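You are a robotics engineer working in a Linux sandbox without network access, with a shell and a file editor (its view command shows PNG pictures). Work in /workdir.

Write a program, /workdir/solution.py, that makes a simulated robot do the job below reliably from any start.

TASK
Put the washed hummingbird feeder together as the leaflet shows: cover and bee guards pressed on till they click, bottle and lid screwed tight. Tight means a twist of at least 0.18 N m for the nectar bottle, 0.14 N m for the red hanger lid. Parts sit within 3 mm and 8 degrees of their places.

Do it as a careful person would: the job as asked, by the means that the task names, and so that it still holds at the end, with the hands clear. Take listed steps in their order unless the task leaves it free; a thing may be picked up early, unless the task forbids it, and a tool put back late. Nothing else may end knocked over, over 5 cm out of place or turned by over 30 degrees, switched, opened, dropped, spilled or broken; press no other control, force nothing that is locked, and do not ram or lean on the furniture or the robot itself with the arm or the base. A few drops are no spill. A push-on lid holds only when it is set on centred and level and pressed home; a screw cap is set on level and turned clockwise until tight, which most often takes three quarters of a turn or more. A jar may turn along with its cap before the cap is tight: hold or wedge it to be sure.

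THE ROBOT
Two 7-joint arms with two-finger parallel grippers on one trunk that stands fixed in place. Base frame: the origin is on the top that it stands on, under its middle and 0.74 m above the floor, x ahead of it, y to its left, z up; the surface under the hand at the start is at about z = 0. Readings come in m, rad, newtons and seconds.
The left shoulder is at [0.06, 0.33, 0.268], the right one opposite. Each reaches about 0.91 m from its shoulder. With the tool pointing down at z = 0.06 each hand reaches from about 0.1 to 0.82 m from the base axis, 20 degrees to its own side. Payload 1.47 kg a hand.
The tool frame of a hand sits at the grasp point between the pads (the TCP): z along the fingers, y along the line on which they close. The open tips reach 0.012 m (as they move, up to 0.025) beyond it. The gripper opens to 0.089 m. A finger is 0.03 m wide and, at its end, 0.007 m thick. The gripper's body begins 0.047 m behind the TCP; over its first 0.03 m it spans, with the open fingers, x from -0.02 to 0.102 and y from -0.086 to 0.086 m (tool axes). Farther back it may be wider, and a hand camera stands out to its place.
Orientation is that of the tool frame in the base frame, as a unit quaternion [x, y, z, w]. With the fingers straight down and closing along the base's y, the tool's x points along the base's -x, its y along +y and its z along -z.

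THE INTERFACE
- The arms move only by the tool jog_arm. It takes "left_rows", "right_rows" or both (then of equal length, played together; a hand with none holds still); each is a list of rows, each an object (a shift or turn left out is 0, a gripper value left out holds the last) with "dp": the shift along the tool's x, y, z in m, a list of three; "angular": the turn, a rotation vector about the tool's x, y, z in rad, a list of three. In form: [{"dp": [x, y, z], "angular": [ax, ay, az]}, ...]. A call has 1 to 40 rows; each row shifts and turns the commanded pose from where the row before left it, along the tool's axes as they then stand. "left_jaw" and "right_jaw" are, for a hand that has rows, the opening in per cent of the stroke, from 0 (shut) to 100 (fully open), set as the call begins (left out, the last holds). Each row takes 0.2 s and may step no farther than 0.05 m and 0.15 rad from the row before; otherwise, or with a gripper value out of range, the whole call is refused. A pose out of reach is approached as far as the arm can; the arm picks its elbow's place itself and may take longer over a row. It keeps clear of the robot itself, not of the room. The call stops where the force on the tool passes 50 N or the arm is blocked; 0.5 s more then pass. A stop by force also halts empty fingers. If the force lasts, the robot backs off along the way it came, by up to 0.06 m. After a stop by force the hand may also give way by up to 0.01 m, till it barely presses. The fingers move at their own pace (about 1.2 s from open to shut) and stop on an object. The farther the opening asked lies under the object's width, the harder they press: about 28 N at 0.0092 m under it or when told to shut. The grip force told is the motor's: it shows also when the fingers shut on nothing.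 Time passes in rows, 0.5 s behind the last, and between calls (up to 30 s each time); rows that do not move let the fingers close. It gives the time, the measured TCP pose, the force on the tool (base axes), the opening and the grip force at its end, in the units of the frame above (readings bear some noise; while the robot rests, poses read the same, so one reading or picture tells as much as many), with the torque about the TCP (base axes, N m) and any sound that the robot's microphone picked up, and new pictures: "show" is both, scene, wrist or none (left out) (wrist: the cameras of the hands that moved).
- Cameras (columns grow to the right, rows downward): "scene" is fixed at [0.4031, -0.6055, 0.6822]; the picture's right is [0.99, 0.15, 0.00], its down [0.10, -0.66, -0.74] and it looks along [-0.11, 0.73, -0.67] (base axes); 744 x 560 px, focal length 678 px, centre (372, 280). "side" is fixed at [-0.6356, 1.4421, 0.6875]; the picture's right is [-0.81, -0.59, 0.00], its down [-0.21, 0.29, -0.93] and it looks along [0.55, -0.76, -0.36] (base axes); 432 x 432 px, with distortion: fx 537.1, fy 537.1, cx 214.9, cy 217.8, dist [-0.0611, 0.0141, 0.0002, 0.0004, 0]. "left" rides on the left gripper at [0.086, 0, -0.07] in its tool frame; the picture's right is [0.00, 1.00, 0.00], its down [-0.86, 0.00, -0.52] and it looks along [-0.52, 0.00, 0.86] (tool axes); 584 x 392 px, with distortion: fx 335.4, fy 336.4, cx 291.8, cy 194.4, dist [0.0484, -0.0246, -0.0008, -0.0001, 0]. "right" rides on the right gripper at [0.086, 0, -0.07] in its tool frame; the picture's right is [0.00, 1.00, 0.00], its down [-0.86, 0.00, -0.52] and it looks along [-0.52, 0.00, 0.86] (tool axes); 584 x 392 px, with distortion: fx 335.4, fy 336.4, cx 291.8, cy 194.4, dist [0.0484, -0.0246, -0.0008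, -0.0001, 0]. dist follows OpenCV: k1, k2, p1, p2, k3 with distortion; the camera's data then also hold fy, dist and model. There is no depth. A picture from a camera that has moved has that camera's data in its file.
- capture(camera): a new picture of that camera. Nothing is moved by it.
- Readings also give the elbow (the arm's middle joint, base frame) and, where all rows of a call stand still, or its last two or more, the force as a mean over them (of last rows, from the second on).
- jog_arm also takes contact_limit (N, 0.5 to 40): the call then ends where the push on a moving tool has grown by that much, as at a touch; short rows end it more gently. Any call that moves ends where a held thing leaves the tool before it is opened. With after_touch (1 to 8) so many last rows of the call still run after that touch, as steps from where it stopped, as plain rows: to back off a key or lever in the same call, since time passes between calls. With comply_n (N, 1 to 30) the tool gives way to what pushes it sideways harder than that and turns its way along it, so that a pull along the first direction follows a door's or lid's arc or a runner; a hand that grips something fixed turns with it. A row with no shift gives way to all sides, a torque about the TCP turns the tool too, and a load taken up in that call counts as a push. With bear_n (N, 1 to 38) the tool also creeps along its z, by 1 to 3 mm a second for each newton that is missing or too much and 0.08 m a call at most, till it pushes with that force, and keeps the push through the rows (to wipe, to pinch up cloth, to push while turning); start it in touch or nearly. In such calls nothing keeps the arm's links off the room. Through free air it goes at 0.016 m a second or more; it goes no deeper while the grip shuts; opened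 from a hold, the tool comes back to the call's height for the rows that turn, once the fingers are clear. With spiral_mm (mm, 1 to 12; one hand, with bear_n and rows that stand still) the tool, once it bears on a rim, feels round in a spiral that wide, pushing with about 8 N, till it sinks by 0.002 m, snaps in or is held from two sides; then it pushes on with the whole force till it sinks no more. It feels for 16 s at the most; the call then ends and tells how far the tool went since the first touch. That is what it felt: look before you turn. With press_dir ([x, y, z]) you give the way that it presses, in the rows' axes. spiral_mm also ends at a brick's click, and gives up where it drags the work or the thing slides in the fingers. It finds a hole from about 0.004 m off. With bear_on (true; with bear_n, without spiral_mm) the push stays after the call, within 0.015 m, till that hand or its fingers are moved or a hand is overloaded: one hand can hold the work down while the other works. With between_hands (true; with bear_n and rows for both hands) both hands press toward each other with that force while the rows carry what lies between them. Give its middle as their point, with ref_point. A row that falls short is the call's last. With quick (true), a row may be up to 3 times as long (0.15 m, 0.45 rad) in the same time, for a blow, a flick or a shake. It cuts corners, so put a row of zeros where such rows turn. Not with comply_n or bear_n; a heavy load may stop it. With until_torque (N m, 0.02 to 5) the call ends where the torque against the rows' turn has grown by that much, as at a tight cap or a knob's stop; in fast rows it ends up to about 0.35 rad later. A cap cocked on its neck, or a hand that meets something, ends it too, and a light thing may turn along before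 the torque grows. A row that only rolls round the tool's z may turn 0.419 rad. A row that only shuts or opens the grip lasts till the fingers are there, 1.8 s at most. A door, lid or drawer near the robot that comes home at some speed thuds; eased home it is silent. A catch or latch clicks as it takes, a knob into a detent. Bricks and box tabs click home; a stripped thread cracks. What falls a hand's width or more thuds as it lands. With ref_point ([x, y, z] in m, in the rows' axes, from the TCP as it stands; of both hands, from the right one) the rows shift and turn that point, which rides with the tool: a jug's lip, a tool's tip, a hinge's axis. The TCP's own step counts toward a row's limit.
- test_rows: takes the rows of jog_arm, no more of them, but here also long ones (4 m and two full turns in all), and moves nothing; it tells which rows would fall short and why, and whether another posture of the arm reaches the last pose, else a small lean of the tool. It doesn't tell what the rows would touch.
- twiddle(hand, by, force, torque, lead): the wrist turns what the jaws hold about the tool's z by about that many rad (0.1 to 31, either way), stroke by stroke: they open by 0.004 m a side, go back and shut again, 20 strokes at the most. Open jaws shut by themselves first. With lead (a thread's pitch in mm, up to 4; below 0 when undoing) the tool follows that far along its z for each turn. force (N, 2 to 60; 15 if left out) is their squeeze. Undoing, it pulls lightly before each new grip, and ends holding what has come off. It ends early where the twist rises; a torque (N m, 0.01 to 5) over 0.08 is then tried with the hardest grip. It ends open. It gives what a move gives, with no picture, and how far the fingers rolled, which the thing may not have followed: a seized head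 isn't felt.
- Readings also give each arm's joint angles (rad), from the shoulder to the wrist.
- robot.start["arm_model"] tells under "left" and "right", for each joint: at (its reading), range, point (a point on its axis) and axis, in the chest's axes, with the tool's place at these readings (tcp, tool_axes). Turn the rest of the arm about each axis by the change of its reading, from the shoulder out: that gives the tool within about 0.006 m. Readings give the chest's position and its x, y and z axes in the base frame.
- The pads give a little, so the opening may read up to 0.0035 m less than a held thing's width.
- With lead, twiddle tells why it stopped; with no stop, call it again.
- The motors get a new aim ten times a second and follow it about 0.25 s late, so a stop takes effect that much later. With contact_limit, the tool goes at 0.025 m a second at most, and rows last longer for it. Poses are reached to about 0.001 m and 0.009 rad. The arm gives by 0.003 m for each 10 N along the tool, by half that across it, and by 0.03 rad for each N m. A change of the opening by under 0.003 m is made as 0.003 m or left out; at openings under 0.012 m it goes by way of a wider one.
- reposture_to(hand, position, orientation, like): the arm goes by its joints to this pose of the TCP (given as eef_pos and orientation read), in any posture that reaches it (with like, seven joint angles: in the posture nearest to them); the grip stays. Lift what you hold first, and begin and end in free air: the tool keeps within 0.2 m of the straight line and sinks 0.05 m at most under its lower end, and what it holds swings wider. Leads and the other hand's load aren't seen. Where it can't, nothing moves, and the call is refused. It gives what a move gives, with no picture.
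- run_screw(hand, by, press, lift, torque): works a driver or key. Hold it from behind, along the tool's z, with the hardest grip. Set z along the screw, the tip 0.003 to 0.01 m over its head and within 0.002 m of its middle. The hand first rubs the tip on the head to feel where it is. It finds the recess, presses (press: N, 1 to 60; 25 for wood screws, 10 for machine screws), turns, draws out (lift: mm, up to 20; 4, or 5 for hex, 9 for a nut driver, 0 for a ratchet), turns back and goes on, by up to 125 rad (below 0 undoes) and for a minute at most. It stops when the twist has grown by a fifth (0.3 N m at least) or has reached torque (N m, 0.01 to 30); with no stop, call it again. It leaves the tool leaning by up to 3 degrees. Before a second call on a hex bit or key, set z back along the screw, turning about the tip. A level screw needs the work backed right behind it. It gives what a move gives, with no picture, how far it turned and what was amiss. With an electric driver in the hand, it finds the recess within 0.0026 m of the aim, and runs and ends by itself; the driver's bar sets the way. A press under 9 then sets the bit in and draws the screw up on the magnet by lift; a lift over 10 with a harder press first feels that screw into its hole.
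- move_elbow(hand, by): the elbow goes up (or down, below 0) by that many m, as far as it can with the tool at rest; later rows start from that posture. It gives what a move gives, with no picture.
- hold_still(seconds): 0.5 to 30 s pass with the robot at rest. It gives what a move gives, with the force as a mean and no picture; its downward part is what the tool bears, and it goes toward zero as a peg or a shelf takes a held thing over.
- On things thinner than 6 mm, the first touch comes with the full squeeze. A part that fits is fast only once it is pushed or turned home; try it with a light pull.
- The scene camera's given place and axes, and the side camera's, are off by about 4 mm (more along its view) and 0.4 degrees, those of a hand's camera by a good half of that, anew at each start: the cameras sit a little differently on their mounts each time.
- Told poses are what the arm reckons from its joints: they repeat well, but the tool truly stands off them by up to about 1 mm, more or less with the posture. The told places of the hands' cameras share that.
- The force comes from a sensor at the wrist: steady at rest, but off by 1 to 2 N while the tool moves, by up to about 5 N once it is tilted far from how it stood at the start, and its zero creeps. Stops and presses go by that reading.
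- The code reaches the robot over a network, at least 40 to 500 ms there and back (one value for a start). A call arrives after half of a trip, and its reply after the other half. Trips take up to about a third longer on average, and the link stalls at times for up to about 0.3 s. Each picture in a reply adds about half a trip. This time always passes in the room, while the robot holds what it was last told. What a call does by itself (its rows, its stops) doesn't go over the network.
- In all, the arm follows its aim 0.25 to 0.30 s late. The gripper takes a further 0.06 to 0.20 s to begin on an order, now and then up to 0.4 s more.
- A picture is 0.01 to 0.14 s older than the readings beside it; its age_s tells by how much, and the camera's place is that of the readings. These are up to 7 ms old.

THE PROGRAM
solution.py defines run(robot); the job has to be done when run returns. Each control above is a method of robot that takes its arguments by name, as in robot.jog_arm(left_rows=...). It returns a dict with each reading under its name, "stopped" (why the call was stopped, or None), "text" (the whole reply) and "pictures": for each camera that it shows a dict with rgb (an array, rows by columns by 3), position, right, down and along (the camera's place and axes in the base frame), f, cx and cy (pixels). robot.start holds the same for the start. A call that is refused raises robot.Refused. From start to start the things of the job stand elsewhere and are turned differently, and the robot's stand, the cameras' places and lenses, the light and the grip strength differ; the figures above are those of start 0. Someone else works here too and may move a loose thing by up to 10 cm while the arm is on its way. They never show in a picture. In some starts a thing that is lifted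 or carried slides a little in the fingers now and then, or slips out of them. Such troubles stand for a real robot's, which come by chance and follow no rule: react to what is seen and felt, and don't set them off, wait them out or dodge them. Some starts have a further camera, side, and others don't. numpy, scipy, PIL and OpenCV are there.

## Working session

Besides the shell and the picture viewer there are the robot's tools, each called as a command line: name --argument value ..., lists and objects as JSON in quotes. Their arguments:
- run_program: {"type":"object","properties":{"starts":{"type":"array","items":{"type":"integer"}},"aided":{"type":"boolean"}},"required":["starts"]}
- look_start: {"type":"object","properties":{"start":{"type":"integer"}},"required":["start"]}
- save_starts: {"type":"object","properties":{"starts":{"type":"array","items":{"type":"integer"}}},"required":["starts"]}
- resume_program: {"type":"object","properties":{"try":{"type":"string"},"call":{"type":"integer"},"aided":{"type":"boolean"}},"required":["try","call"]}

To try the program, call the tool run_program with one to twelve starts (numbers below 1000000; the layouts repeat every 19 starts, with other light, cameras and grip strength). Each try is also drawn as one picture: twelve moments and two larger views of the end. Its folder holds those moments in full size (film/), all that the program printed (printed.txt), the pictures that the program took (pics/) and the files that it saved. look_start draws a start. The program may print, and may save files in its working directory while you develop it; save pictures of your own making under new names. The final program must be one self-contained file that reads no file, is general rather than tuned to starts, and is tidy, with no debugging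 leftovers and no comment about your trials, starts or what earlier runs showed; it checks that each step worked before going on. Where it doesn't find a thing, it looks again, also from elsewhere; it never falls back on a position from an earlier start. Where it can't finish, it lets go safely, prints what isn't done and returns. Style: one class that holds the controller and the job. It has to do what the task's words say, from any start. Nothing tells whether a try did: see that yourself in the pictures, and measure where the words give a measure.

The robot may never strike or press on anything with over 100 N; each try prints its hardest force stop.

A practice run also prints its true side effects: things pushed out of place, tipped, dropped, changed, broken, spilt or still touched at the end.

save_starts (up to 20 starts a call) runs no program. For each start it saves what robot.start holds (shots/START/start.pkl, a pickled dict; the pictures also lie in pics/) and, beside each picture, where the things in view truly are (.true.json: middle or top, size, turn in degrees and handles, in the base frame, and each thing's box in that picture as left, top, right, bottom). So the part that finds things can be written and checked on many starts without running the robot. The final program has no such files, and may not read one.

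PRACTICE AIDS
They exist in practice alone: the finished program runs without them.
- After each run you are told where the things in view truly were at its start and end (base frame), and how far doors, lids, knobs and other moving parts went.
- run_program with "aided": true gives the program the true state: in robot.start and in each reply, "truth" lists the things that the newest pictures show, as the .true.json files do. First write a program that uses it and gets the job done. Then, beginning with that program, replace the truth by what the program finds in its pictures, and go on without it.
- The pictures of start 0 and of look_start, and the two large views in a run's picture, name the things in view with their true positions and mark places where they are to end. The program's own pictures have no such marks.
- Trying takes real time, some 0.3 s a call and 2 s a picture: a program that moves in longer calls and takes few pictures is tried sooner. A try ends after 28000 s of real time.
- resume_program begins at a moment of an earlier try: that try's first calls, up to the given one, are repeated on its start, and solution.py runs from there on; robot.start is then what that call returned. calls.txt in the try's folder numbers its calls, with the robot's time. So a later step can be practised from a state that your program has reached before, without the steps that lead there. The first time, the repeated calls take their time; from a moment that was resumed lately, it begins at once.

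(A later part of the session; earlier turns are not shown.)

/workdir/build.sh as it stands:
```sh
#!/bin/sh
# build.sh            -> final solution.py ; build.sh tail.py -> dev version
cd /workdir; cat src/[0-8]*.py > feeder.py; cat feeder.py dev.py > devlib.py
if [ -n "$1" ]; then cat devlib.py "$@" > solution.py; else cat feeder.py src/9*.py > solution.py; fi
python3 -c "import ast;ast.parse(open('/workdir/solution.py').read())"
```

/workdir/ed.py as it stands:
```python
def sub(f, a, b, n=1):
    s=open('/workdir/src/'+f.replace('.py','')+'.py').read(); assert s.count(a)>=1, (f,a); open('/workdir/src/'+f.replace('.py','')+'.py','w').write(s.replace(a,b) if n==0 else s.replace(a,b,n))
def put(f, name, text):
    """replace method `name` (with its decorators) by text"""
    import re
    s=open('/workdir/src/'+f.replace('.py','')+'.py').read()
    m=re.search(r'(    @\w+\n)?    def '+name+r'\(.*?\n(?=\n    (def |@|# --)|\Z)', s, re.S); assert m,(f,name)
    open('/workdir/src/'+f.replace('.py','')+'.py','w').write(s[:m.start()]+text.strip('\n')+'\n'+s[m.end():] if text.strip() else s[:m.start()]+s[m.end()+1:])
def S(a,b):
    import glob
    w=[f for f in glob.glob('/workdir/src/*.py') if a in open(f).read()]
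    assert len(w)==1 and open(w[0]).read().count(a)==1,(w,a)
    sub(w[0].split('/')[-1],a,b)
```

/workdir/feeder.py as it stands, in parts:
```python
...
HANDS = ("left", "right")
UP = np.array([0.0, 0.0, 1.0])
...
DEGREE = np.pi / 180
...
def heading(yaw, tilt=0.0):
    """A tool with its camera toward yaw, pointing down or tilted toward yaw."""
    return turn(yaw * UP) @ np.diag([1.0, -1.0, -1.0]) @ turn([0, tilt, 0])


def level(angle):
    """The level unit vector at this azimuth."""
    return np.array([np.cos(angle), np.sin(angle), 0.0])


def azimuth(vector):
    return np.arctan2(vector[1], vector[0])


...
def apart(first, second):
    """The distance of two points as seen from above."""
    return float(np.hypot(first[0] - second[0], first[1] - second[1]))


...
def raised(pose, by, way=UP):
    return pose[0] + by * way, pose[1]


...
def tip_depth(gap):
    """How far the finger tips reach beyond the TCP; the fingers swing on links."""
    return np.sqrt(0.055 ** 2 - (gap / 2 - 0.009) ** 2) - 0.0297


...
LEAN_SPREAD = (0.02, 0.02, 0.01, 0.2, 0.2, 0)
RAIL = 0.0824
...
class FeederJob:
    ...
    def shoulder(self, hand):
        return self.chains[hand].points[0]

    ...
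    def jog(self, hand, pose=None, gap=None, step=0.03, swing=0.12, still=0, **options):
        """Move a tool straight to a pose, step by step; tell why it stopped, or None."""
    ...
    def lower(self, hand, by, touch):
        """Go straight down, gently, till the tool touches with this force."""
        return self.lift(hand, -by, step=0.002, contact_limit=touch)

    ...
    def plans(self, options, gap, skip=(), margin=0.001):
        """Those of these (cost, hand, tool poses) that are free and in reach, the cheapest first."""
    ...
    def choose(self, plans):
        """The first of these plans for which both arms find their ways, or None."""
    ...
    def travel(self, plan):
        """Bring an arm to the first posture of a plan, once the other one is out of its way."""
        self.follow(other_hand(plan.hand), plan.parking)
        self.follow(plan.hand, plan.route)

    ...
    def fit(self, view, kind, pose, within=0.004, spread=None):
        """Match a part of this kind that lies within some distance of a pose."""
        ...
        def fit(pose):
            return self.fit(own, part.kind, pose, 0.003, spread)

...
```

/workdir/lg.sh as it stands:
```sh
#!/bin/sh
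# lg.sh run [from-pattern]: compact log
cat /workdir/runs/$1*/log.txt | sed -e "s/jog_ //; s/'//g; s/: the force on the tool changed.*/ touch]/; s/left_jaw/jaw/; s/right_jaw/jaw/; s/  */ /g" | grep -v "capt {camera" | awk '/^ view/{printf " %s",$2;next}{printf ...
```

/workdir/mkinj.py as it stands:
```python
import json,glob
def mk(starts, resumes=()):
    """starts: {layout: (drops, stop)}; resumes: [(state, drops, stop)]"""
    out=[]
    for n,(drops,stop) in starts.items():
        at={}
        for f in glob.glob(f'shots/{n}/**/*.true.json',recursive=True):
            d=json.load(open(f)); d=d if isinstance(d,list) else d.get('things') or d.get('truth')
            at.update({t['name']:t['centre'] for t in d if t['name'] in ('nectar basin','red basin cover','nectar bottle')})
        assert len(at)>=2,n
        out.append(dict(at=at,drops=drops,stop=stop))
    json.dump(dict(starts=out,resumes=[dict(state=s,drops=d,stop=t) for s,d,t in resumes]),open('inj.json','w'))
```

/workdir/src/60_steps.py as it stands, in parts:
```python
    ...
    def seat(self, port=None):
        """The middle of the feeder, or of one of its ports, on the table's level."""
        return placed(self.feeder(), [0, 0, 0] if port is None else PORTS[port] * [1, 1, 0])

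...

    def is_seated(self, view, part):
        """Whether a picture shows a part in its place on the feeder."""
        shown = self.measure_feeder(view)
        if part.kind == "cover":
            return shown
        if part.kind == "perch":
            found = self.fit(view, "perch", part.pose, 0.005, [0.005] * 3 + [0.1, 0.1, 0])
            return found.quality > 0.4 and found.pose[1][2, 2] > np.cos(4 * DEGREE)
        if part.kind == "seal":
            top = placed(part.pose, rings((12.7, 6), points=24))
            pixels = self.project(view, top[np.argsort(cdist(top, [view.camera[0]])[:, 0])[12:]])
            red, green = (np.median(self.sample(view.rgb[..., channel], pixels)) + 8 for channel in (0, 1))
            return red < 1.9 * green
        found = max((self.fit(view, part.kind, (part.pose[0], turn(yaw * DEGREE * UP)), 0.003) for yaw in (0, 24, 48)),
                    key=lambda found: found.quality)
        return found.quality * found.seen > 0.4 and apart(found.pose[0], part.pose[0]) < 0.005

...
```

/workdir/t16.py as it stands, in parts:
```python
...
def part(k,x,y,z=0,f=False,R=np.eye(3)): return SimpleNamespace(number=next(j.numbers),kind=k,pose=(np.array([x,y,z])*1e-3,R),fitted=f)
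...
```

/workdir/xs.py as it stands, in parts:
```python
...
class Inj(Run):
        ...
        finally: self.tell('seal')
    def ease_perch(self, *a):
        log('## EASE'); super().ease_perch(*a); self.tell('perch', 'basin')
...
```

```bash
cd /workdir && W=230 ./lg.sh 058_start208 | head -70 | cut -c1-210
```

```text
 attach perch [321.9 200.6 3.5] r[0. 0. 0.] true-own [-1.9 -0.6 -6.5] yaw -121.0 tilt 6
71 t136 l [271.1 228. 142.2] yaw60 z[0.3 0. ] F[0.2, 0.0, 0.1] T[0.0, 0.02, -0.01] gap88.8/0.0  v026
 feeder perch [321.8 200.5 3.5] r[0. 0. 0.] true-own [-1.8 -0.5 -6.5] yaw -121.0 tilt 6
 NOT SEATED perch
## EASE
 TRUE perch [320. 200. 17.] yaw -121.0 tilt 6 [-3. 37.] 
 TRUE basin [320. 200. 15.] yaw -115.0 tilt 0 [ 0. 30.] 
73 t138 l [270.9 228.1 172.4] yaw60 z[0.3 0. ] F[-0.2, -0.4, 0.4] T[0.06, -0.02, 0.0] gap88.8/0.0  v027
 feeder perch [321.7 200.6 3.5] r[0. 0. 0.] true-own [-1.7 -0.6 -6.5] yaw -121.0 tilt 6
 NOT SEATED perch
## EASE
 TRUE perch [320. 200. 17.] yaw -121.0 tilt 6 [-3. 37.] 
 TRUE basin [320. 200. 15.] yaw -115.0 tilt 0 [ 0. 30.] 
75 t141 l [271. 227.9 202. ] yaw60 z[0.3 0. ] F[-0.2, 0.1, 0.4] T[-0.02, -0.02, -0.01] gap88.8/0.0  v028
 feeder perch [322.1 200.5 3.5] r[0. 0. 0.] true-own [-2.1 -0.5 -6.5] yaw -121.0 tilt 6
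 NOT SEATED perch
## EASE
 TRUE perch [320. 200. 17.] yaw -121.0 tilt 6 [-3. 37.] 
 TRUE basin [320. 200. 15.] yaw -115.0 tilt 0 [ 0. 30.] 
 FORGET perch [322.1 200.5 3.5] r[0. 0. 0.]
## the perch does not sit in its place
77 t144 {jaw: 38.25} r [ 225.2 -615.9 300. ] yaw-83 z[-0.1 -0.1] F[-0.3, -0.1, 0.0] T[0.03, -0.05, 0.0] gap34.1/0.3  v029
 NEW true perch v029 None [321.2 202.1 12.7] q0.83 s0.70 c17 blur19
 NEW FALSE flower v029 None [ 506.8 -198.9 5. ] q0.74 s1.00 c69 blur20
79 t150 repo l [293.6 215.3 353.7] yaw-26 z[ 25.6 -12.7] F[0.5, -1.5, -0.5] T[0.16, 0.07, 0.07] gap88.8/0.2 q[ 0.45 -1.24 0. 2.69 0.01 1.16 -0.01] 
80 t151 l [293.6 215.2 354. ] yaw-26 z[ 25.6 -12.6] F[0.6, -1.5, -0.6] T[0.15, 0.07, 0.07] gap88.8/0.1  v030
81 t156 repo l [322.1 200.3 149.9] yaw-260 z[0.1 0.1] F[0.2, -0.2, 0.2] T[0.02, 0.03, -0.01] gap88.8/0.0 q[ 0.44 -0.52 0.02 2.76 0.01 0.9 2.19] 
82 t156 l [322.2 200.2 150.2] yaw-260 z[0.1 0.1] F[0.2, -0.2, 0.3] T[0.02, 0.03, 0.0] gap88.8/0.1 
 attach perch [322.1 200.5 3.5] r[ 0. 0. -0.] true-own [-2.1 -0.5 -6.5] yaw -121.0 tilt 6
83 t158 l [322.2 200.2 150.1] yaw-260 z[0.1 0.1] F[0.2, -0.2, 0.2] T[0.02, 0.03, 0.0] gap88.8/0.1  v031
 feeder perch [321.1 200.5 3.5] r[ 0. 0. -0.] true-own [-1.1 -0.5 -6.5] yaw -121.0 tilt 6
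 NOT SEATED perch
## EASE
 TRUE perch [320. 200. 17.] yaw -121.0 tilt 6 [-3. 37.] 
 TRUE basin [320. 200. 15.] yaw -115.0 tilt 0 [ 0. 30.] 
85 t161 l [322.6 200.2 180.1] yaw-260 z[0.1 0.1] F[0.0, 0.0, 0.2] T[-0.01, 0.01, -0.01] gap88.8/0.1  v032
 feeder perch [321.3 200.6 3.5] r[ 0. 0. -0.] true-own [-1.3 -0.6 -6.5] yaw -121.0 tilt 6
 NOT SEATED perch
## EASE
 TRUE perch [320. 200. 17.] yaw -121.0 tilt 6 [-3. 37.] 
 TRUE basin [320. 200. 15.] yaw -115.0 tilt 0 [ 0. 30.] 
87 t164 l [322.2 200.4 210.3] yaw-260 z[0.1 0.1] F[0.1, -0.1, 0.0] T[0.02, 0.03, -0.01] gap88.8/0.1  v033
 feeder perch [321.3 200.8 3.5] r[ 0. 0. -0.] true-own [-1.3 -0.8 -6.5] yaw -121.0 tilt 6
 NOT SEATED perch
## EASE
 TRUE perch [320. 200. 17.] yaw -121.0 tilt 6 [-3. 37.] 
 TRUE basin [320. 200. 15.] yaw -115.0 tilt 0 [ 0. 30.] 
 FORGET perch [321.3 200.8 3.5] r[ 0. 0. -0.]
## Setback in placing perch 1 of 1: the perch does not sit in its place
89 t167 {jaw: 51.86} r [ 225.3 -615.8 299.9] yaw-83 z[-0.1 -0.1] F[-0.2, -0.2, 0.1] T[0.04, -0.03, 0.0] gap46.0/0.1  v034
 NEW true perch v034 None [324.3 204.5 5. ] q0.76 s0.68 c17 blur20
91 t172 repo l [297. 217.7 345.9] yaw-26 z[ 25.7 -12.4] F[0.2, -1.9, -0.3] T[0.22, 0.04, 0.1] gap88.8/0.1 q[ 0.44 -1.24 0. 2.72 0.01 1.14 -0.01] 
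92 t173 l [297.1 217.7 345.7] yaw-26 z[ 25.8 -12.4] F[0.5, -1.9, -0.3] T[0.24, 0.08, 0.1] gap88.8/0.2  v035
93 t178 repo l [321.3 200.3 149.7] yaw-260 z[-0. 0.2] F[0.3, 0.2, 0.4] T[-0.04, 0.05, -0.01] gap88.8/0.1 q[ 0.45 -0.52 0.01 2.76 0. 0.9 2.2 ] 
94 t179 l [321.4 200.4 149.9] yaw-260 z[0.2 0. ] F[-0.1, 0.1, 0.3] T[-0.02, 0.0, -0.01] gap88.8/0.1 
 attach perch [321.3 200.8 3.5] r[0. 0. 0.] true-own [-1.3 -0.8 -6.5] yaw -121.0 tilt 6
95 t180 l [321.4 200.4 149.9] yaw-260 z[0.2 0. ] F[0.1, 0.3, 0.7] T[-0.04, 0.03, -0.01] gap88.8/0.0  v036
 feeder perch [321.3 200.7 3.5] r[0. 0. 0.] true-own [-1.3 -0.7 -6.5] yaw -121.0 tilt 6
 NOT SEATED perch
## EASE
 TRUE perch [320. 200. 17.] yaw -121.0 tilt 6 [-3. 37.] 
 TRUE basin [320. 200. 15.] yaw -115.0 tilt 0 [ 0. 30.] 
97 t183 l [321.1 200.9 180. ] yaw-260 z[0.2 0. ] F[0.1, -0.3, 0.2] T[0.04, 0.02, -0.02] gap88.8/0.1  v037
 feeder perch [320.9 200.7 3.5] r[0. 0. 0.] true-own [-0.9 -0.7 -6.5] yaw -121.0 tilt 6
 NOT SEATED perch
## EASE
 TRUE perch [320. 200. 17.] yaw -121.0 tilt 6 [-3. 37.] 
 TRUE basin [320. 200. 15.] yaw -115.0 tilt 0 [ 0. 30.] 
99 t187 l [321.1 201.1 210.2] yaw-260 z[0.2 0. ] F[-0.4, -0.3, 0.7] T[0.04, -0.06, -0.02] gap88.8/0.0  v038
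```

```bash
cd /workdir && cat > p.py <<'E'
from ed import *
import re
s=open('src/60_steps.py').read()
a=s.index('    def ease_perch'); b=s.index('    def is_seated')
s=s[:a]+'''    def ease_perch(self, part, view):
        """Press gently on the high side of the perch's rail, if it has jammed on its way down the basin."""
        position, rotation = self.fit(view, "perch", raised(part.pose, 0.012), 0.012, LEAN_SPREAD).pose
        options = []
        for hand, aside, turned in product(HANDS, (0, 0.35, -0.35, 0.7, -0.7), (0, 1.5, -1.5)):
            spot = self.seat() + RAIL * level(azimuth(-rotation[:, 2]) + aside)
            down = heading(azimuth(spot - self.shoulder(hand)) + turned)
            options.append((abs(aside), hand, [(spot + height * UP, down) for height in (0.1, 0.005 + tip_depth(0))]))
        jammed = apart(position, self.seat()) < 0.006 and rotation[2, 2] > np.cos(10 * DEGREE)
        if jammed and (plan := self.choose(self.plans(options, 0, [part]))):
            self.travel(plan)
            self.jog(plan.hand, gap=0)
            self.jog(plan.hand, raised(plan.poses[1], 0.03))
            self.lower(plan.hand, 0.03, 6)
            self.jog(plan.hand, plan.poses[0])

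'''+s[b:]
open('src/60_steps.py','w').write(s)
S('''            if part.kind == "perch":
                self.ease_perch(hand, part, view)
        if part.kind == "seal":
''','''        if part.kind == "perch":
            self.ease_perch(part, view)
        if part.kind == "seal":
''')
E
python3 p.py && ./build.sh xr.py xs.py
```

```text
(no output)
```

resume_program --try "055_start208" --call 68 --aided true

```text
start 208: the program ran to its end; ended at 193 s after 28 calls; force stops 0; side effects: none; picture: runs/060_start208/film.png
truly, at the start (base frame, m): nectar basin middle [0.287, 0.285, 0.015], turned -115.0 degrees; green perch ring middle [0.509, 0.361, 0.006], turned -124.0 degrees; white feeder flower middle [0.337, -0.013, 0.006], turned 19.0 degrees; white feeder flower middle [0.252, 0.042, 0.006], turned 19.0 degrees; white feeder flower middle [0.541, 0.088, 0.006], turned 141.0 degrees; white feeder flower middle [0.512, -0.073, 0.006], turned -86.0 degrees; black seal ring middle [0.336, -0.137, 0.003], turned 178.0 degrees; red basin cover middle [0.235, -0.162, 0.016], turned -1.0 degrees; yellow bee guard middle [0.455, 0.206, 0.007], turned 49.0 degrees; yellow bee guard middle [0.367, -0.322, 0.007], turned -80.0 degrees; yellow bee guard middle [0.465, -0.082, 0.007], turned 9.0 degrees; yellow bee guard middle [0.084, -0.245, 0.007], turned -125.0 degrees; nectar bottle middle [0.45, -0.206, 0.028], turned 10.0 degrees; red hanger lid middle [0.468, -0.346, 0.018], turned -109.0 degrees; leaflet middle [0.719, 0.0, 0.133], turned -90.0 degrees
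truly, at the end (base frame, m): nectar basin middle [0.319, 0.2, 0.015], turned -114.0 degrees; green perch ring middle [0.32, 0.2, 0.01], turned -120.0 degrees; white feeder flower middle [0.337, -0.013, 0.006], turned 19.0 degrees; white feeder flower middle [0.252, 0.042, 0.006], turned 19.0 degrees; white feeder flower middle [0.541, 0.088, 0.006], turned 141.0 degrees; white feeder flower middle [0.512, -0.073, 0.006], turned -86.0 degrees; black seal ring middle [0.336, -0.137, 0.003], turned 178.0 degrees; red basin cover middle [0.235, -0.162, 0.016], turned -1.0 degrees; yellow bee guard middle [0.455, 0.206, 0.007], turned 49.0 degrees; yellow bee guard middle [0.367, -0.322, 0.007], turned -80.0 degrees; yellow bee guard middle [0.465, -0.082, 0.007], turned 9.0 degrees; yellow bee guard middle [0.084, -0.245, 0.007], turned -125.0 degrees; nectar bottle middle [0.45, -0.206, 0.028], turned 10.0 degrees; red hanger lid middle [0.468, -0.346, 0.018], turned -109.0 degrees
the perch does not sit in its place
The feeder is put together.
```

```bash
cd /workdir && W=230 ./lg.sh 060_start208 | head -60 | cut -c1-210
```

```text
 attach perch [321.9 200.6 3.5] r[0. 0. 0.] true-own [-1.9 -0.6 -6.5] yaw -121.0 tilt 6
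71 t136 l [271.1 228. 142.2] yaw60 z[0.3 0. ] F[0.2, -0.3, 0.3] T[0.05, 0.03, -0.01] gap88.8/0.1  v026
 feeder perch [321.8 200.5 3.5] r[0. 0. 0.] true-own [-1.8 -0.5 -6.5] yaw -121.0 tilt 6
 NOT SEATED perch
72 t138 l [270.9 228.3 172.2] yaw60 z[0.3 0. ] F[-0.3, -0.3, 0.4] T[0.05, -0.05, -0.01] gap88.8/0.1  v027
 feeder perch [321.9 200.7 3.5] r[0. 0. 0.] true-own [-1.9 -0.7 -6.5] yaw -121.0 tilt 6
 NOT SEATED perch
73 t141 l [270.9 228.4 202.7] yaw60 z[0.3 0. ] F[0.5, -0.2, 0.0] T[0.03, 0.08, 0.0] gap88.8/0.2  v028
 feeder perch [321.9 200.7 3.5] r[0. 0. 0.] true-own [-1.9 -0.7 -6.5] yaw -121.0 tilt 6
 NOT SEATED perch
## EASE
74 t144 repo l [366.1 468.1 377.7] yaw-257 z[-0.2 8.9] F[-0.1, -0.2, 0.1] T[0.02, 0.0, -0.01] gap88.8/0.0 q[ 0.26 -0.57 -0.4 2.09 -0.37 1.57 1.71] 
75 t146 repo l [311.2 689.9 468.6] yaw-230 z[-6.9 7.4] F[0.0, 0.3, 0.0] T[-0.05, -0.01, -0.02] gap88.8/0.0 q[-0.6 -0.06 -0.24 1.42 -0.19 1.76 1.4 ] 
76 t148 repo l [ 58.6 879.8 450.4] yaw-210 z[ 0.3 -0.1] F[0.3, -0.1, 0.4] T[0.02, 0.05, 0.0] gap88.8/0.1 q[-1.55 0.48 -0.06 0.74 0.03 1.93 1.03] 
77 t150 repo r [ 459.9 -446.5 260.1] yaw-61 z[0.1 0.1] F[-0.1, -0.2, 0.0] T[0.02, -0.01, 0.0] gap22.0/0.0 q[-0.29 -0.2 0.01 2.16 0. 1.18 0.77] 
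78 t152 repo r [ 498. -100.6 192.9] yaw-38 z[-0.1 0. ] F[0.2, -0.1, -0.2] T[0.02, 0.03, -0.01] gap22.0/0.0 q[ 0.46 0.12 0.03 2. -0. 1.02 1.14] 
79 t155 repo r [239.8 195.9 100.6] yaw-15 z[0. 0.3] F[-0.1, -0.3, 0.1] T[0.05, -0.02, 0.0] gap22.0/0.0 q[ 1.23 0.43 0.01 1.86 -0.01 0.85 1.5 ] 
80 t157 {jaw: 0.0} r [239.5 195.8 100.5] yaw-15 z[0. 0.2] F[-0.1, -0.2, 0.1] T[0.04, -0.02, 0.0] gap0.0/22.4 
81 t158 r [239.6 196.4 59.3] yaw-15 z[ 0. -0.] F[0.2, -0.1, 0.0] T[0.02, 0.03, 0.0] gap0.0/22.5 
82 t162 {contact_limit: 6} r [240.1 197.3 31.3] yaw-15 z[0. 0.2] F[0.7, 0.5, 3.2] T[0.07, -0.02, 0.02] gap0.0/22.5 
83 t163 r [239.7 195.5 99.2] yaw-15 z[ 0. -0.] F[0.2, -0.3, -0.2] T[0.05, 0.03, 0.0] gap0.0/23.1 
 TRUE perch [320. 200. 10.] yaw -120.0 tilt 0 [ 3. 18.] 
 TRUE basin [319. 200. 15.] yaw -114.0 tilt 0 [ 0. 30.] 
 FORGET perch [321.9 200.7 3.5] r[0. 0. 0.]
## the perch does not sit in its place
85 t165 {jaw: 13.5} r [239.8 195.8 99.3] yaw-15 z[ 0. -0.] F[0.0, -0.4, 0.2] T[0.06, 0.0, 0.0] gap12.0/0.1  v029
 NEW FALSE flower v029 None [ 506.5 -198.9 5. ] q0.71 s1.00 c46 blur20
87 t169 repo r [ 499. -102.3 191.8] yaw-44 z[ 0.2 -0.2] F[-0.1, 0.1, 0.0] T[-0.01, -0.01, 0.0] gap12.0/0.2 q[ 0.47 0.12 0.01 2.01 -0.01 1.01 1.26] 
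88 t171 repo r [ 460. -446.3 259.8] yaw-74 z[-0.1 -0.2] F[0.1, -0.3, 0.2] T[0.05, 0.02, 0.0] gap12.0/0.0 q[-0.29 -0.2 0. 2.16 -0. 1.18 1.01] 
89 t173 repo r [ 225.4 -614.9 300.2] yaw-103 z[-0.1 -0.1] F[-0.2, -0.3, 0.2] T[0.05, -0.03, 0.0] gap12.0/0.1 q[-1.03 -0.51 -0.01 2.31 -0.01 1.34 0.76] 
90 t176 repo l [399.7 562.9 488.4] yaw63 z[13.2 7. ] F[-0.1, -0.5, -0.1] T[0.06, 0.02, 0.01] gap88.8/0.1 q[-0.57 -0.33 -0.04 1.7 0.02 1.51 0.51] 
91 t179 repo l [322.4 221.6 356.1] yaw-22 z[ 26.5 -10.9] F[0.7, -2.1, -0.6] T[0.24, 0.11, 0.12] gap88.8/0.0 q[ 0.38 -1.14 0. 2.66 0.01 1.09 -0.01] 
92 t181 l [322.4 221.6 355.7] yaw-22 z[ 26.5 -10.9] F[0.7, -1.5, -0.3] T[0.17, 0.11, 0.08] gap88.8/0.1  v030
 NEW true perch v030 left [320.1 199.9 8.4] q0.84 s1.00 c11 blur5
93 t186 repo l [321.5 200.5 149.7] yaw-260 z[ 0.1 -0.1] F[-0.2, 0.0, 0.3] T[0.02, -0.02, -0.02] gap88.8/0.0 q[ 0.45 -0.52 0.01 2.76 0.01 0.9 2.2 ] 
94 t187 l [321.9 200.6 150.2] yaw-260 z[0. 0.] F[-0.2, -0.1, 0.7] T[0.02, -0.02, 0.0] gap88.8/0.2 
 attach perch [321.9 200.7 3.5] r[0. 0. 0.] true-own [-1.9 -0.7 -0.5] yaw -120.0 tilt 0
95 t188 l [321.9 200.6 150.2] yaw-260 z[0. 0.] F[0.0, -0.2, 0.5] T[0.03, 0.0, -0.01] gap88.8/0.0  v031
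 feeder perch [319.8 200.9 3.5] r[0. 0. 0.] true-own [ 0.2 -0.9 -0.5] yaw -120.0 tilt 0
96 t191 repo l [365.1 422.5 223.3] yaw-249 z[ 0.2 -0.4] F[0.0, -0.1, 0.6] T[0.01, 0.0, -0.01] gap88.8/0.1 q[-0.3 -0.52 0. 2.54 0.01 1.12 1.63] 
97 t193 repo l [224.9 616.3 300.2] yaw-237 z[ 0.1 -0.1] F[0.1, -0.2, 0.0] T[0.04, 0.01, -0.01] gap88.8/0.1 q[-1.03 -0.51 -0.02 2.31 -0.01 1.34 1.1 ] 
## The feeder is put together.
 TRUE perch [320. 200. 10.] yaw -120.0 tilt 0 [ 3. 18.] 
cpu 7.5485685280000006
```

```bash
cd /workdir && cat > p.py <<'E'
from ed import *
S("(0.1, 0.005 + tip_depth(0))","(0.1, 0.008 + tip_depth(0))")
from mkinj import mk
mk({0:([['perch',8,0],['cover',125,0]],'cover'),
    2:([['perch',4,90],['cover',5,200]],'cover'),
    9:([['perch',12,200],['cover',14,30]],'cover'),
    11:([['perch',6,300],['cover',30,130]],'cover'),
    12:([['perch',16,45],['cover',110,250]],'cover'),
    15:([['perch',2,130],['cover',2,0]],'cover')})
E
python3 p.py && ./build.sh xr.py xi.py
```

```text
(no output)
```

run_program --starts '[0,2,9,11,12,15]' --aided true

```text
start 0: the program ran to its end; ended at 211 s after 133 calls; force stops 0; side effects: none; picture: runs/061_start0/film.png
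truly, at the start (base frame, m): nectar basin middle [0.337, 0.223, 0.015], turned -179.0 degrees; green perch ring middle [0.305, 0.481, 0.006], turned 153.0 degrees; white feeder flower middle [0.612, 0.371, 0.006], turned -92.0 degrees; white feeder flower middle [0.546, 0.143, 0.006], turned 68.0 degrees; white feeder flower middle [0.411, 0.095, 0.006], turned -109.0 degrees; white feeder flower middle [0.485, 0.15, 0.006], turned -168.0 degrees; black seal ring middle [0.291, -0.121, 0.003], turned -90.0 degrees; red basin cover middle [0.173, -0.177, 0.016], turned 18.0 degrees; yellow bee guard middle [0.571, -0.023, 0.007], turned 49.0 degrees; yellow bee guard middle [0.476, 0.076, 0.007], turned 107.0 degrees; yellow bee guard middle [0.168, 0.212, 0.007], turned 10.0 degrees; yellow bee guard middle [0.286, 0.094, 0.007], turned -125.0 degrees; nectar bottle middle [0.358, 0.013, 0.028], turned 18.0 degrees; red hanger lid middle [0.498, 0.009, 0.018], turned -105.0 degrees; leaflet middle [0.712, 0.108, 0.133], turned -86.0 degrees
truly, at the end (base frame, m): nectar basin middle [0.342, 0.224, 0.015], turned 180.0 degrees; green perch ring middle [0.341, 0.224, 0.01], turned 148.0 degrees; white feeder flower middle [0.612, 0.371, 0.006], turned -92.0 degrees; white feeder flower middle [0.546, 0.143, 0.006], turned 68.0 degrees; white feeder flower middle [0.411, 0.095, 0.006], turned -109.0 degrees; white feeder flower middle [0.485, 0.15, 0.006], turned -168.0 degrees; black seal ring middle [0.291, -0.121, 0.003], turned -90.0 degrees; red basin cover middle [0.342, 0.224, 0.038], turned -27.0 degrees; yellow bee guard middle [0.571, -0.023, 0.007], turned 49.0 degrees; yellow bee guard middle [0.476, 0.076, 0.007], turned 107.0 degrees; yellow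 bee guard middle [0.168, 0.212, 0.007], turned 10.0 degrees; yellow bee guard middle [0.286, 0.094, 0.007], turned -125.0 degrees; nectar bottle middle [0.358, 0.013, 0.028], turned 18.0 degrees; red hanger lid middle [0.498, 0.009, 0.018], turned -105.0 degrees
Setback in placing perch 1 of 1: the perch does not sit in its place
Setback in placing cover 1 of 1: the cover slipped out of the left hand
The feeder is put together.

start 2: the program ran to its end; ended at 176 s after 80 calls; force stops 0; side effects: none; picture: runs/061_start2/film.png
truly, at the start (base frame, m): nectar basin middle [0.421, 0.306, 0.015], turned -14.0 degrees; green perch ring middle [0.195, 0.51, 0.006], turned 58.0 degrees; white feeder flower middle [0.371, 0.546, 0.006], turned 93.0 degrees; white feeder flower middle [0.426, 0.499, 0.006], turned 132.0 degrees; white feeder flower middle [0.449, 0.437, 0.006], turned -66.0 degrees; white feeder flower middle [0.209, 0.126, 0.006], turned -45.0 degrees; black seal ring middle [0.278, 0.026, 0.003], turned 8.0 degrees; red basin cover middle [0.394, 0.009, 0.016], turned 88.0 degrees; yellow bee guard middle [0.242, 0.204, 0.007], turned -93.0 degrees; yellow bee guard middle [0.422, 0.183, 0.007], turned -85.0 degrees; yellow bee guard middle [0.286, 0.151, 0.007], turned 90.0 degrees; yellow bee guard middle [0.506, 0.158, 0.007], turned -10.0 degrees; nectar bottle middle [0.294, -0.184, 0.028], turned 101.0 degrees; red hanger lid middle [0.184, -0.131, 0.018], turned -136.0 degrees; leaflet middle [0.698, 0.3, 0.133], turned -90.0 degrees
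truly, at the end (base frame, m): nectar basin middle [0.421, 0.306, 0.015], turned -14.0 degrees; green perch ring middle [0.421, 0.307, 0.024], turned 55.0 degrees; white feeder flower middle [0.371, 0.546, 0.006], turned 93.0 degrees; white feeder flower middle [0.426, 0.499, 0.006], turned 132.0 degrees; white feeder flower middle [0.449, 0.437, 0.006], turned -66.0 degrees; white feeder flower middle [0.209, 0.126, 0.006], turned -45.0 degrees; black seal ring middle [0.278, 0.026, 0.003], turned 8.0 degrees; red basin cover middle [0.394, 0.009, 0.016], turned 88.0 degrees; yellow bee guard middle [0.242, 0.204, 0.007], turned -93.0 degrees; yellow bee guard middle [0.422, 0.183, 0.007], turned -85.0 degrees; yellow bee guard middle [0.286, 0.151, 0.007], turned 90.0 degrees; yellow bee guard middle [0.506, 0.158, 0.007], turned -10.0 degrees; nectar bottle middle [0.294, -0.184, 0.028], turned 101.0 degrees; red hanger lid middle [0.184, -0.131, 0.018], turned -136.0 degrees; leaflet middle [0.698, 0.3, 0.133], turned -90.0 degrees
Setback in placing perch 1 of 1: the perch does not sit in its place
Setback in placing perch 1 of 1: the perch is out of reach
Setback in placing perch 1 of 1: the perch does not sit in its place
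Setback in placing perch 1 of 1: the perch is out of reach
Setback in placing perch 1 of 1: the perch does not sit in its place
Setback in placing perch 1 of 1: the perch is out of reach
Not done: placing perch 1 of 1, placing cover 1 of 1, placing flower 1 of 4, placing flower 2 of 4, placing flower 3 of 4, placing flower 4 of 4, placing guard 1 of 4, placing guard 2 of 4, placing guard 3 of 4, placing guard 4 of 4, placing seal 1 of 1, placing bottle 1 of 1, screwing the bottle tight, placing lid 1 of 1, screwing the lid tight

start 9: the program ran to its end; ended at 238 s after 134 calls; force stops 0; side effects: none; picture: runs/061_start9/film.png
truly, at the start (base frame, m): nectar basin middle [0.476, 0.024, 0.015], turned 8.0 degrees; green perch ring middle [0.26, -0.086, 0.006], turned -70.0 degrees; white feeder flower middle [0.333, 0.08, 0.006], turned -174.0 degrees; white feeder flower middle [0.18, 0.059, 0.006], turned -81.0 degrees; white feeder flower middle [0.269, 0.08, 0.006], turned -59.0 degrees; white feeder flower middle [0.263, 0.139, 0.006], turned 164.0 degrees; black seal ring middle [0.648, -0.084, 0.003], turned -9.0 degrees; red basin cover middle [0.508, -0.148, 0.016], turned -83.0 degrees; yellow bee guard middle [0.462, 0.161, 0.007], turned -77.0 degrees; yellow bee guard middle [0.233, 0.192, 0.007], turned -30.0 degrees; yellow bee guard middle [0.709, 0.217, 0.007], turned -179.0 degrees; yellow bee guard middle [0.823, 0.105, 0.007], turned 164.0 degrees; nectar bottle middle [0.661, -0.217, 0.028], turned -133.0 degrees; red hanger lid middle [0.651, 0.057, 0.018], turned 49.0 degrees; leaflet middle [0.474, 0.35, 0.133], turned 0.0 degrees
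truly, at the end (base frame, m): nectar basin middle [0.475, 0.032, 0.015], turned 7.0 degrees; green perch ring middle [0.474, 0.032, 0.01], turned -75.0 degrees; white feeder flower middle [0.333, 0.08, 0.006], turned -174.0 degrees; white feeder flower middle [0.18, 0.059, 0.006], turned -81.0 degrees; white feeder flower middle [0.269, 0.08, 0.006], turned -59.0 degrees; white feeder flower middle [0.263, 0.139, 0.006], turned 164.0 degrees; black seal ring middle [0.648, -0.084, 0.003], turned -9.0 degrees; red basin cover middle [0.475, 0.032, 0.038], turned -69.0 degrees; yellow bee guard middle [0.462, 0.161, 0.007], turned -77.0 degrees; yellow bee guard middle [0.233, 0.192, 0.007], turned -30.0 degrees; yellow bee guard middle [0.709, 0.217, 0.007], turned -179.0 degrees; yellow bee guard middle [0.823, 0.105, 0.007], turned 164.0 degrees; nectar bottle middle [0.661, -0.217, 0.028], turned -133.0 degrees; red hanger lid middle [0.651, 0.057, 0.018], turned 49.0 degrees; leaflet middle [0.474, 0.35, 0.133], turned 0.0 degrees
Setback in placing perch 1 of 1: the perch does not sit in its place
Setback in placing cover 1 of 1: the cover is not in its place
The feeder is put together.

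start 11: the program ran to its end; ended at 413 s after 212 calls; force stops 0; side effects: none; picture: runs/061_start11/film.png
truly, at the start (base frame, m): nectar basin middle [0.237, 0.156, 0.015], turned 47.0 degrees; green perch ring middle [0.334, 0.407, 0.006], turned -2.0 degrees; white feeder flower middle [0.508, 0.419, 0.006], turned -103.0 degrees; white feeder flower middle [0.415, 0.106, 0.006], turned -26.0 degrees; white feeder flower middle [0.459, 0.309, 0.006], turned -72.0 degrees; white feeder flower middle [0.521, 0.336, 0.006], turned 124.0 degrees; black seal ring middle [0.382, -0.167, 0.003], turned 34.0 degrees; red basin cover middle [0.272, -0.055, 0.016], turned -172.0 degrees; yellow bee guard middle [0.521, 0.139, 0.007], turned -148.0 degrees; yellow bee guard middle [0.477, 0.155, 0.007], turned -24.0 degrees; yellow bee guard middle [0.484, -0.012, 0.007], turned -136.0 degrees; yellow bee guard middle [0.147, -0.052, 0.007], turned 163.0 degrees; nectar bottle middle [0.227, -0.204, 0.028], turned -126.0 degrees; red hanger lid middle [0.496, -0.107, 0.018], turned -142.0 degrees; leaflet middle [0.669, 0.204, 0.133], turned -93.0 degrees
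truly, at the end (base frame, m): nectar basin middle [0.238, 0.159, 0.015], turned 47.0 degrees; green perch ring middle [0.237, 0.159, 0.01], turned 1.0 degrees; white feeder flower middle [0.508, 0.419, 0.006], turned -103.0 degrees; white feeder flower middle [0.415, 0.106, 0.006], turned -26.0 degrees; white feeder flower middle [0.459, 0.309, 0.006], turned -72.0 degrees; white feeder flower middle [0.521, 0.336, 0.006], turned 124.0 degrees; black seal ring middle [0.382, -0.167, 0.003], turned 34.0 degrees; red basin cover middle [0.238, 0.159, 0.038], turned -175.0 degrees; yellow bee guard middle [0.521, 0.139, 0.007], turned -148.0 degrees; yellow bee guard middle [0.477, 0.155, 0.007], turned -24.0 degrees; yellow bee guard middle [0.484, -0.012, 0.007], turned -136.0 degrees; yellow bee guard middle [0.147, -0.052, 0.007], turned 163.0 degrees; nectar bottle middle [0.227, -0.204, 0.028], turned -126.0 degrees; red hanger lid middle [0.496, -0.107, 0.018], turned -142.0 degrees
Setback in placing perch 1 of 1: the perch slipped out of the left hand
Setback in placing perch 1 of 1: the perch has moved
Setback in placing perch 1 of 1: the perch does not sit in its place
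Setback in placing cover 1 of 1: the cover slipped out of the right hand
The feeder is put together.

start 12: the program ran to its end; ended at 240 s after 142 calls; force stops 0; side effects: none; picture: runs/061_start12/film.png
truly, at the start (base frame, m): nectar basin middle [0.387, 0.323, 0.015], turned -172.0 degrees; green perch ring middle [0.14, 0.492, 0.006], turned 78.0 degrees; white feeder flower middle [0.439, 0.517, 0.006], turned 22.0 degrees; white feeder flower middle [0.394, 0.575, 0.006], turned 121.0 degrees; white feeder flower middle [0.46, 0.462, 0.006], turned -167.0 degrees; white feeder flower middle [0.338, 0.208, 0.006], turned -151.0 degrees; black seal ring middle [0.082, -0.046, 0.003], turned 142.0 degrees; red basin cover middle [0.272, 0.074, 0.016], turned -105.0 degrees; yellow bee guard middle [0.29, 0.305, 0.007], turned 122.0 degrees; yellow bee guard middle [0.204, 0.235, 0.007], turned 59.0 degrees; yellow bee guard middle [0.487, 0.287, 0.007], turned -120.0 degrees; yellow bee guard middle [0.45, 0.05, 0.007], turned 177.0 degrees; nectar bottle middle [0.463, -0.065, 0.028], turned -135.0 degrees; red hanger lid middle [0.218, -0.173, 0.018], turned -148.0 degrees; leaflet middle [0.653, 0.289, 0.133], turned -97.0 degrees
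truly, at the end (base frame, m): nectar basin middle [0.405, 0.363, 0.015], turned -172.0 degrees; green perch ring middle [0.404, 0.362, 0.01], turned 82.0 degrees; white feeder flower middle [0.439, 0.517, 0.006], turned 22.0 degrees; white feeder flower middle [0.394, 0.575, 0.006], turned 121.0 degrees; white feeder flower middle [0.484, 0.503, 0.006], turned 165.0 degrees; white feeder flower middle [0.338, 0.208, 0.006], turned -151.0 degrees; black seal ring middle [0.082, -0.046, 0.003], turned 142.0 degrees; red basin cover middle [0.405, 0.363, 0.038], turned -92.0 degrees; yellow bee guard middle [0.29, 0.305, 0.007], turned 122.0 degrees; yellow bee guard middle [0.204, 0.235, 0.007], turned 59.0 degrees; yellow bee guard middle [0.487, 0.287, 0.007], turned -120.0 degrees; yellow bee guard middle [0.45, 0.05, 0.007], turned 177.0 degrees; nectar bottle middle [0.463, -0.065, 0.028], turned -135.0 degrees; red hanger lid middle [0.218, -0.173, 0.018], turned -148.0 degrees
Setback in placing perch 1 of 1: the perch slipped out of the left hand
Setback in placing cover 1 of 1: the cover slipped out of the left hand
The feeder is put together.

start 15: the program ran to its end; ended at 117 s after 50 calls; force stops 0; side effects: none; picture: runs/061_start15/film.png
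truly, at the start (base frame, m): nectar basin middle [0.55, -0.01, 0.015], turned 180.0 degrees; green perch ring middle [0.82, 0.063, 0.006], turned 75.0 degrees; white feeder flower middle [0.667, -0.019, 0.006], turned 127.0 degrees; white feeder flower middle [0.665, 0.041, 0.006], turned 48.0 degrees; white feeder flower middle [0.82, -0.164, 0.006], turned -107.0 degrees; white feeder flower middle [0.438, 0.02, 0.006], turned 51.0 degrees; black seal ring middle [0.136, -0.071, 0.003], turned -11.0 degrees; red basin cover middle [0.355, 0.228, 0.016], turned -142.0 degrees; yellow bee guard middle [0.657, 0.105, 0.007], turned 35.0 degrees; yellow bee guard middle [0.454, 0.068, 0.007], turned 128.0 degrees; yellow bee guard middle [0.356, 0.035, 0.007], turned -127.0 degrees; yellow bee guard middle [0.446, -0.047, 0.007], turned -80.0 degrees; nectar bottle middle [0.473, -0.154, 0.028], turned 28.0 degrees; red hanger lid middle [0.279, 0.068, 0.018], turned -170.0 degrees; leaflet middle [0.654, -0.366, 0.133], turned 175.0 degrees
truly, at the end (base frame, m): nectar basin middle [0.55, -0.01, 0.015], turned 180.0 degrees; green perch ring middle [0.721, 0.042, 0.013], turned 66.0 degrees; white feeder flower middle [0.656, -0.023, 0.006], turned 120.0 degrees; white feeder flower middle [0.662, 0.045, 0.006], turned 46.0 degrees; white feeder flower middle [0.82, -0.164, 0.006], turned -107.0 degrees; white feeder flower middle [0.438, 0.02, 0.006], turned 51.0 degrees; black seal ring middle [0.136, -0.071, 0.003], turned -11.0 degrees; red basin cover middle [0.355, 0.228, 0.016], turned -142.0 degrees; yellow bee guard middle [0.655, 0.107, 0.007], turned 34.0 degrees; yellow bee guard middle [0.454, 0.068, 0.007], turned 128.0 degrees; yellow bee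 guard middle [0.356, 0.035, 0.007], turned -127.0 degrees; yellow bee guard middle [0.446, -0.047, 0.007], turned -80.0 degrees; nectar bottle middle [0.473, -0.154, 0.028], turned 28.0 degrees; red hanger lid middle [0.279, 0.068, 0.018], turned -170.0 degrees; leaflet middle [0.654, -0.366, 0.133], turned 175.0 degrees
Setback in placing perch 1 of 1: the perch slipped out of the left hand
Setback in placing perch 1 of 1: the perch does not show where it was
Setback in placing perch 1 of 1: the perch is no longer where it was
Setback in placing perch 1 of 1: the perch does not show where it was
Setback in placing perch 1 of 1: the perch does not show where it was
Setback in placing perch 1 of 1: the perch is no longer where it was
Not done: placing perch 1 of 1, placing cover 1 of 1, placing flower 1 of 4, placing flower 2 of 4, placing flower 3 of 4, placing flower 4 of 4, placing guard 1 of 4, placing guard 2 of 4, placing guard 3 of 4, placing guard 4 of 4, placing seal 1 of 1, placing bottle 1 of 1, screwing the bottle tight, placing lid 1 of 1, screwing the lid tight
```

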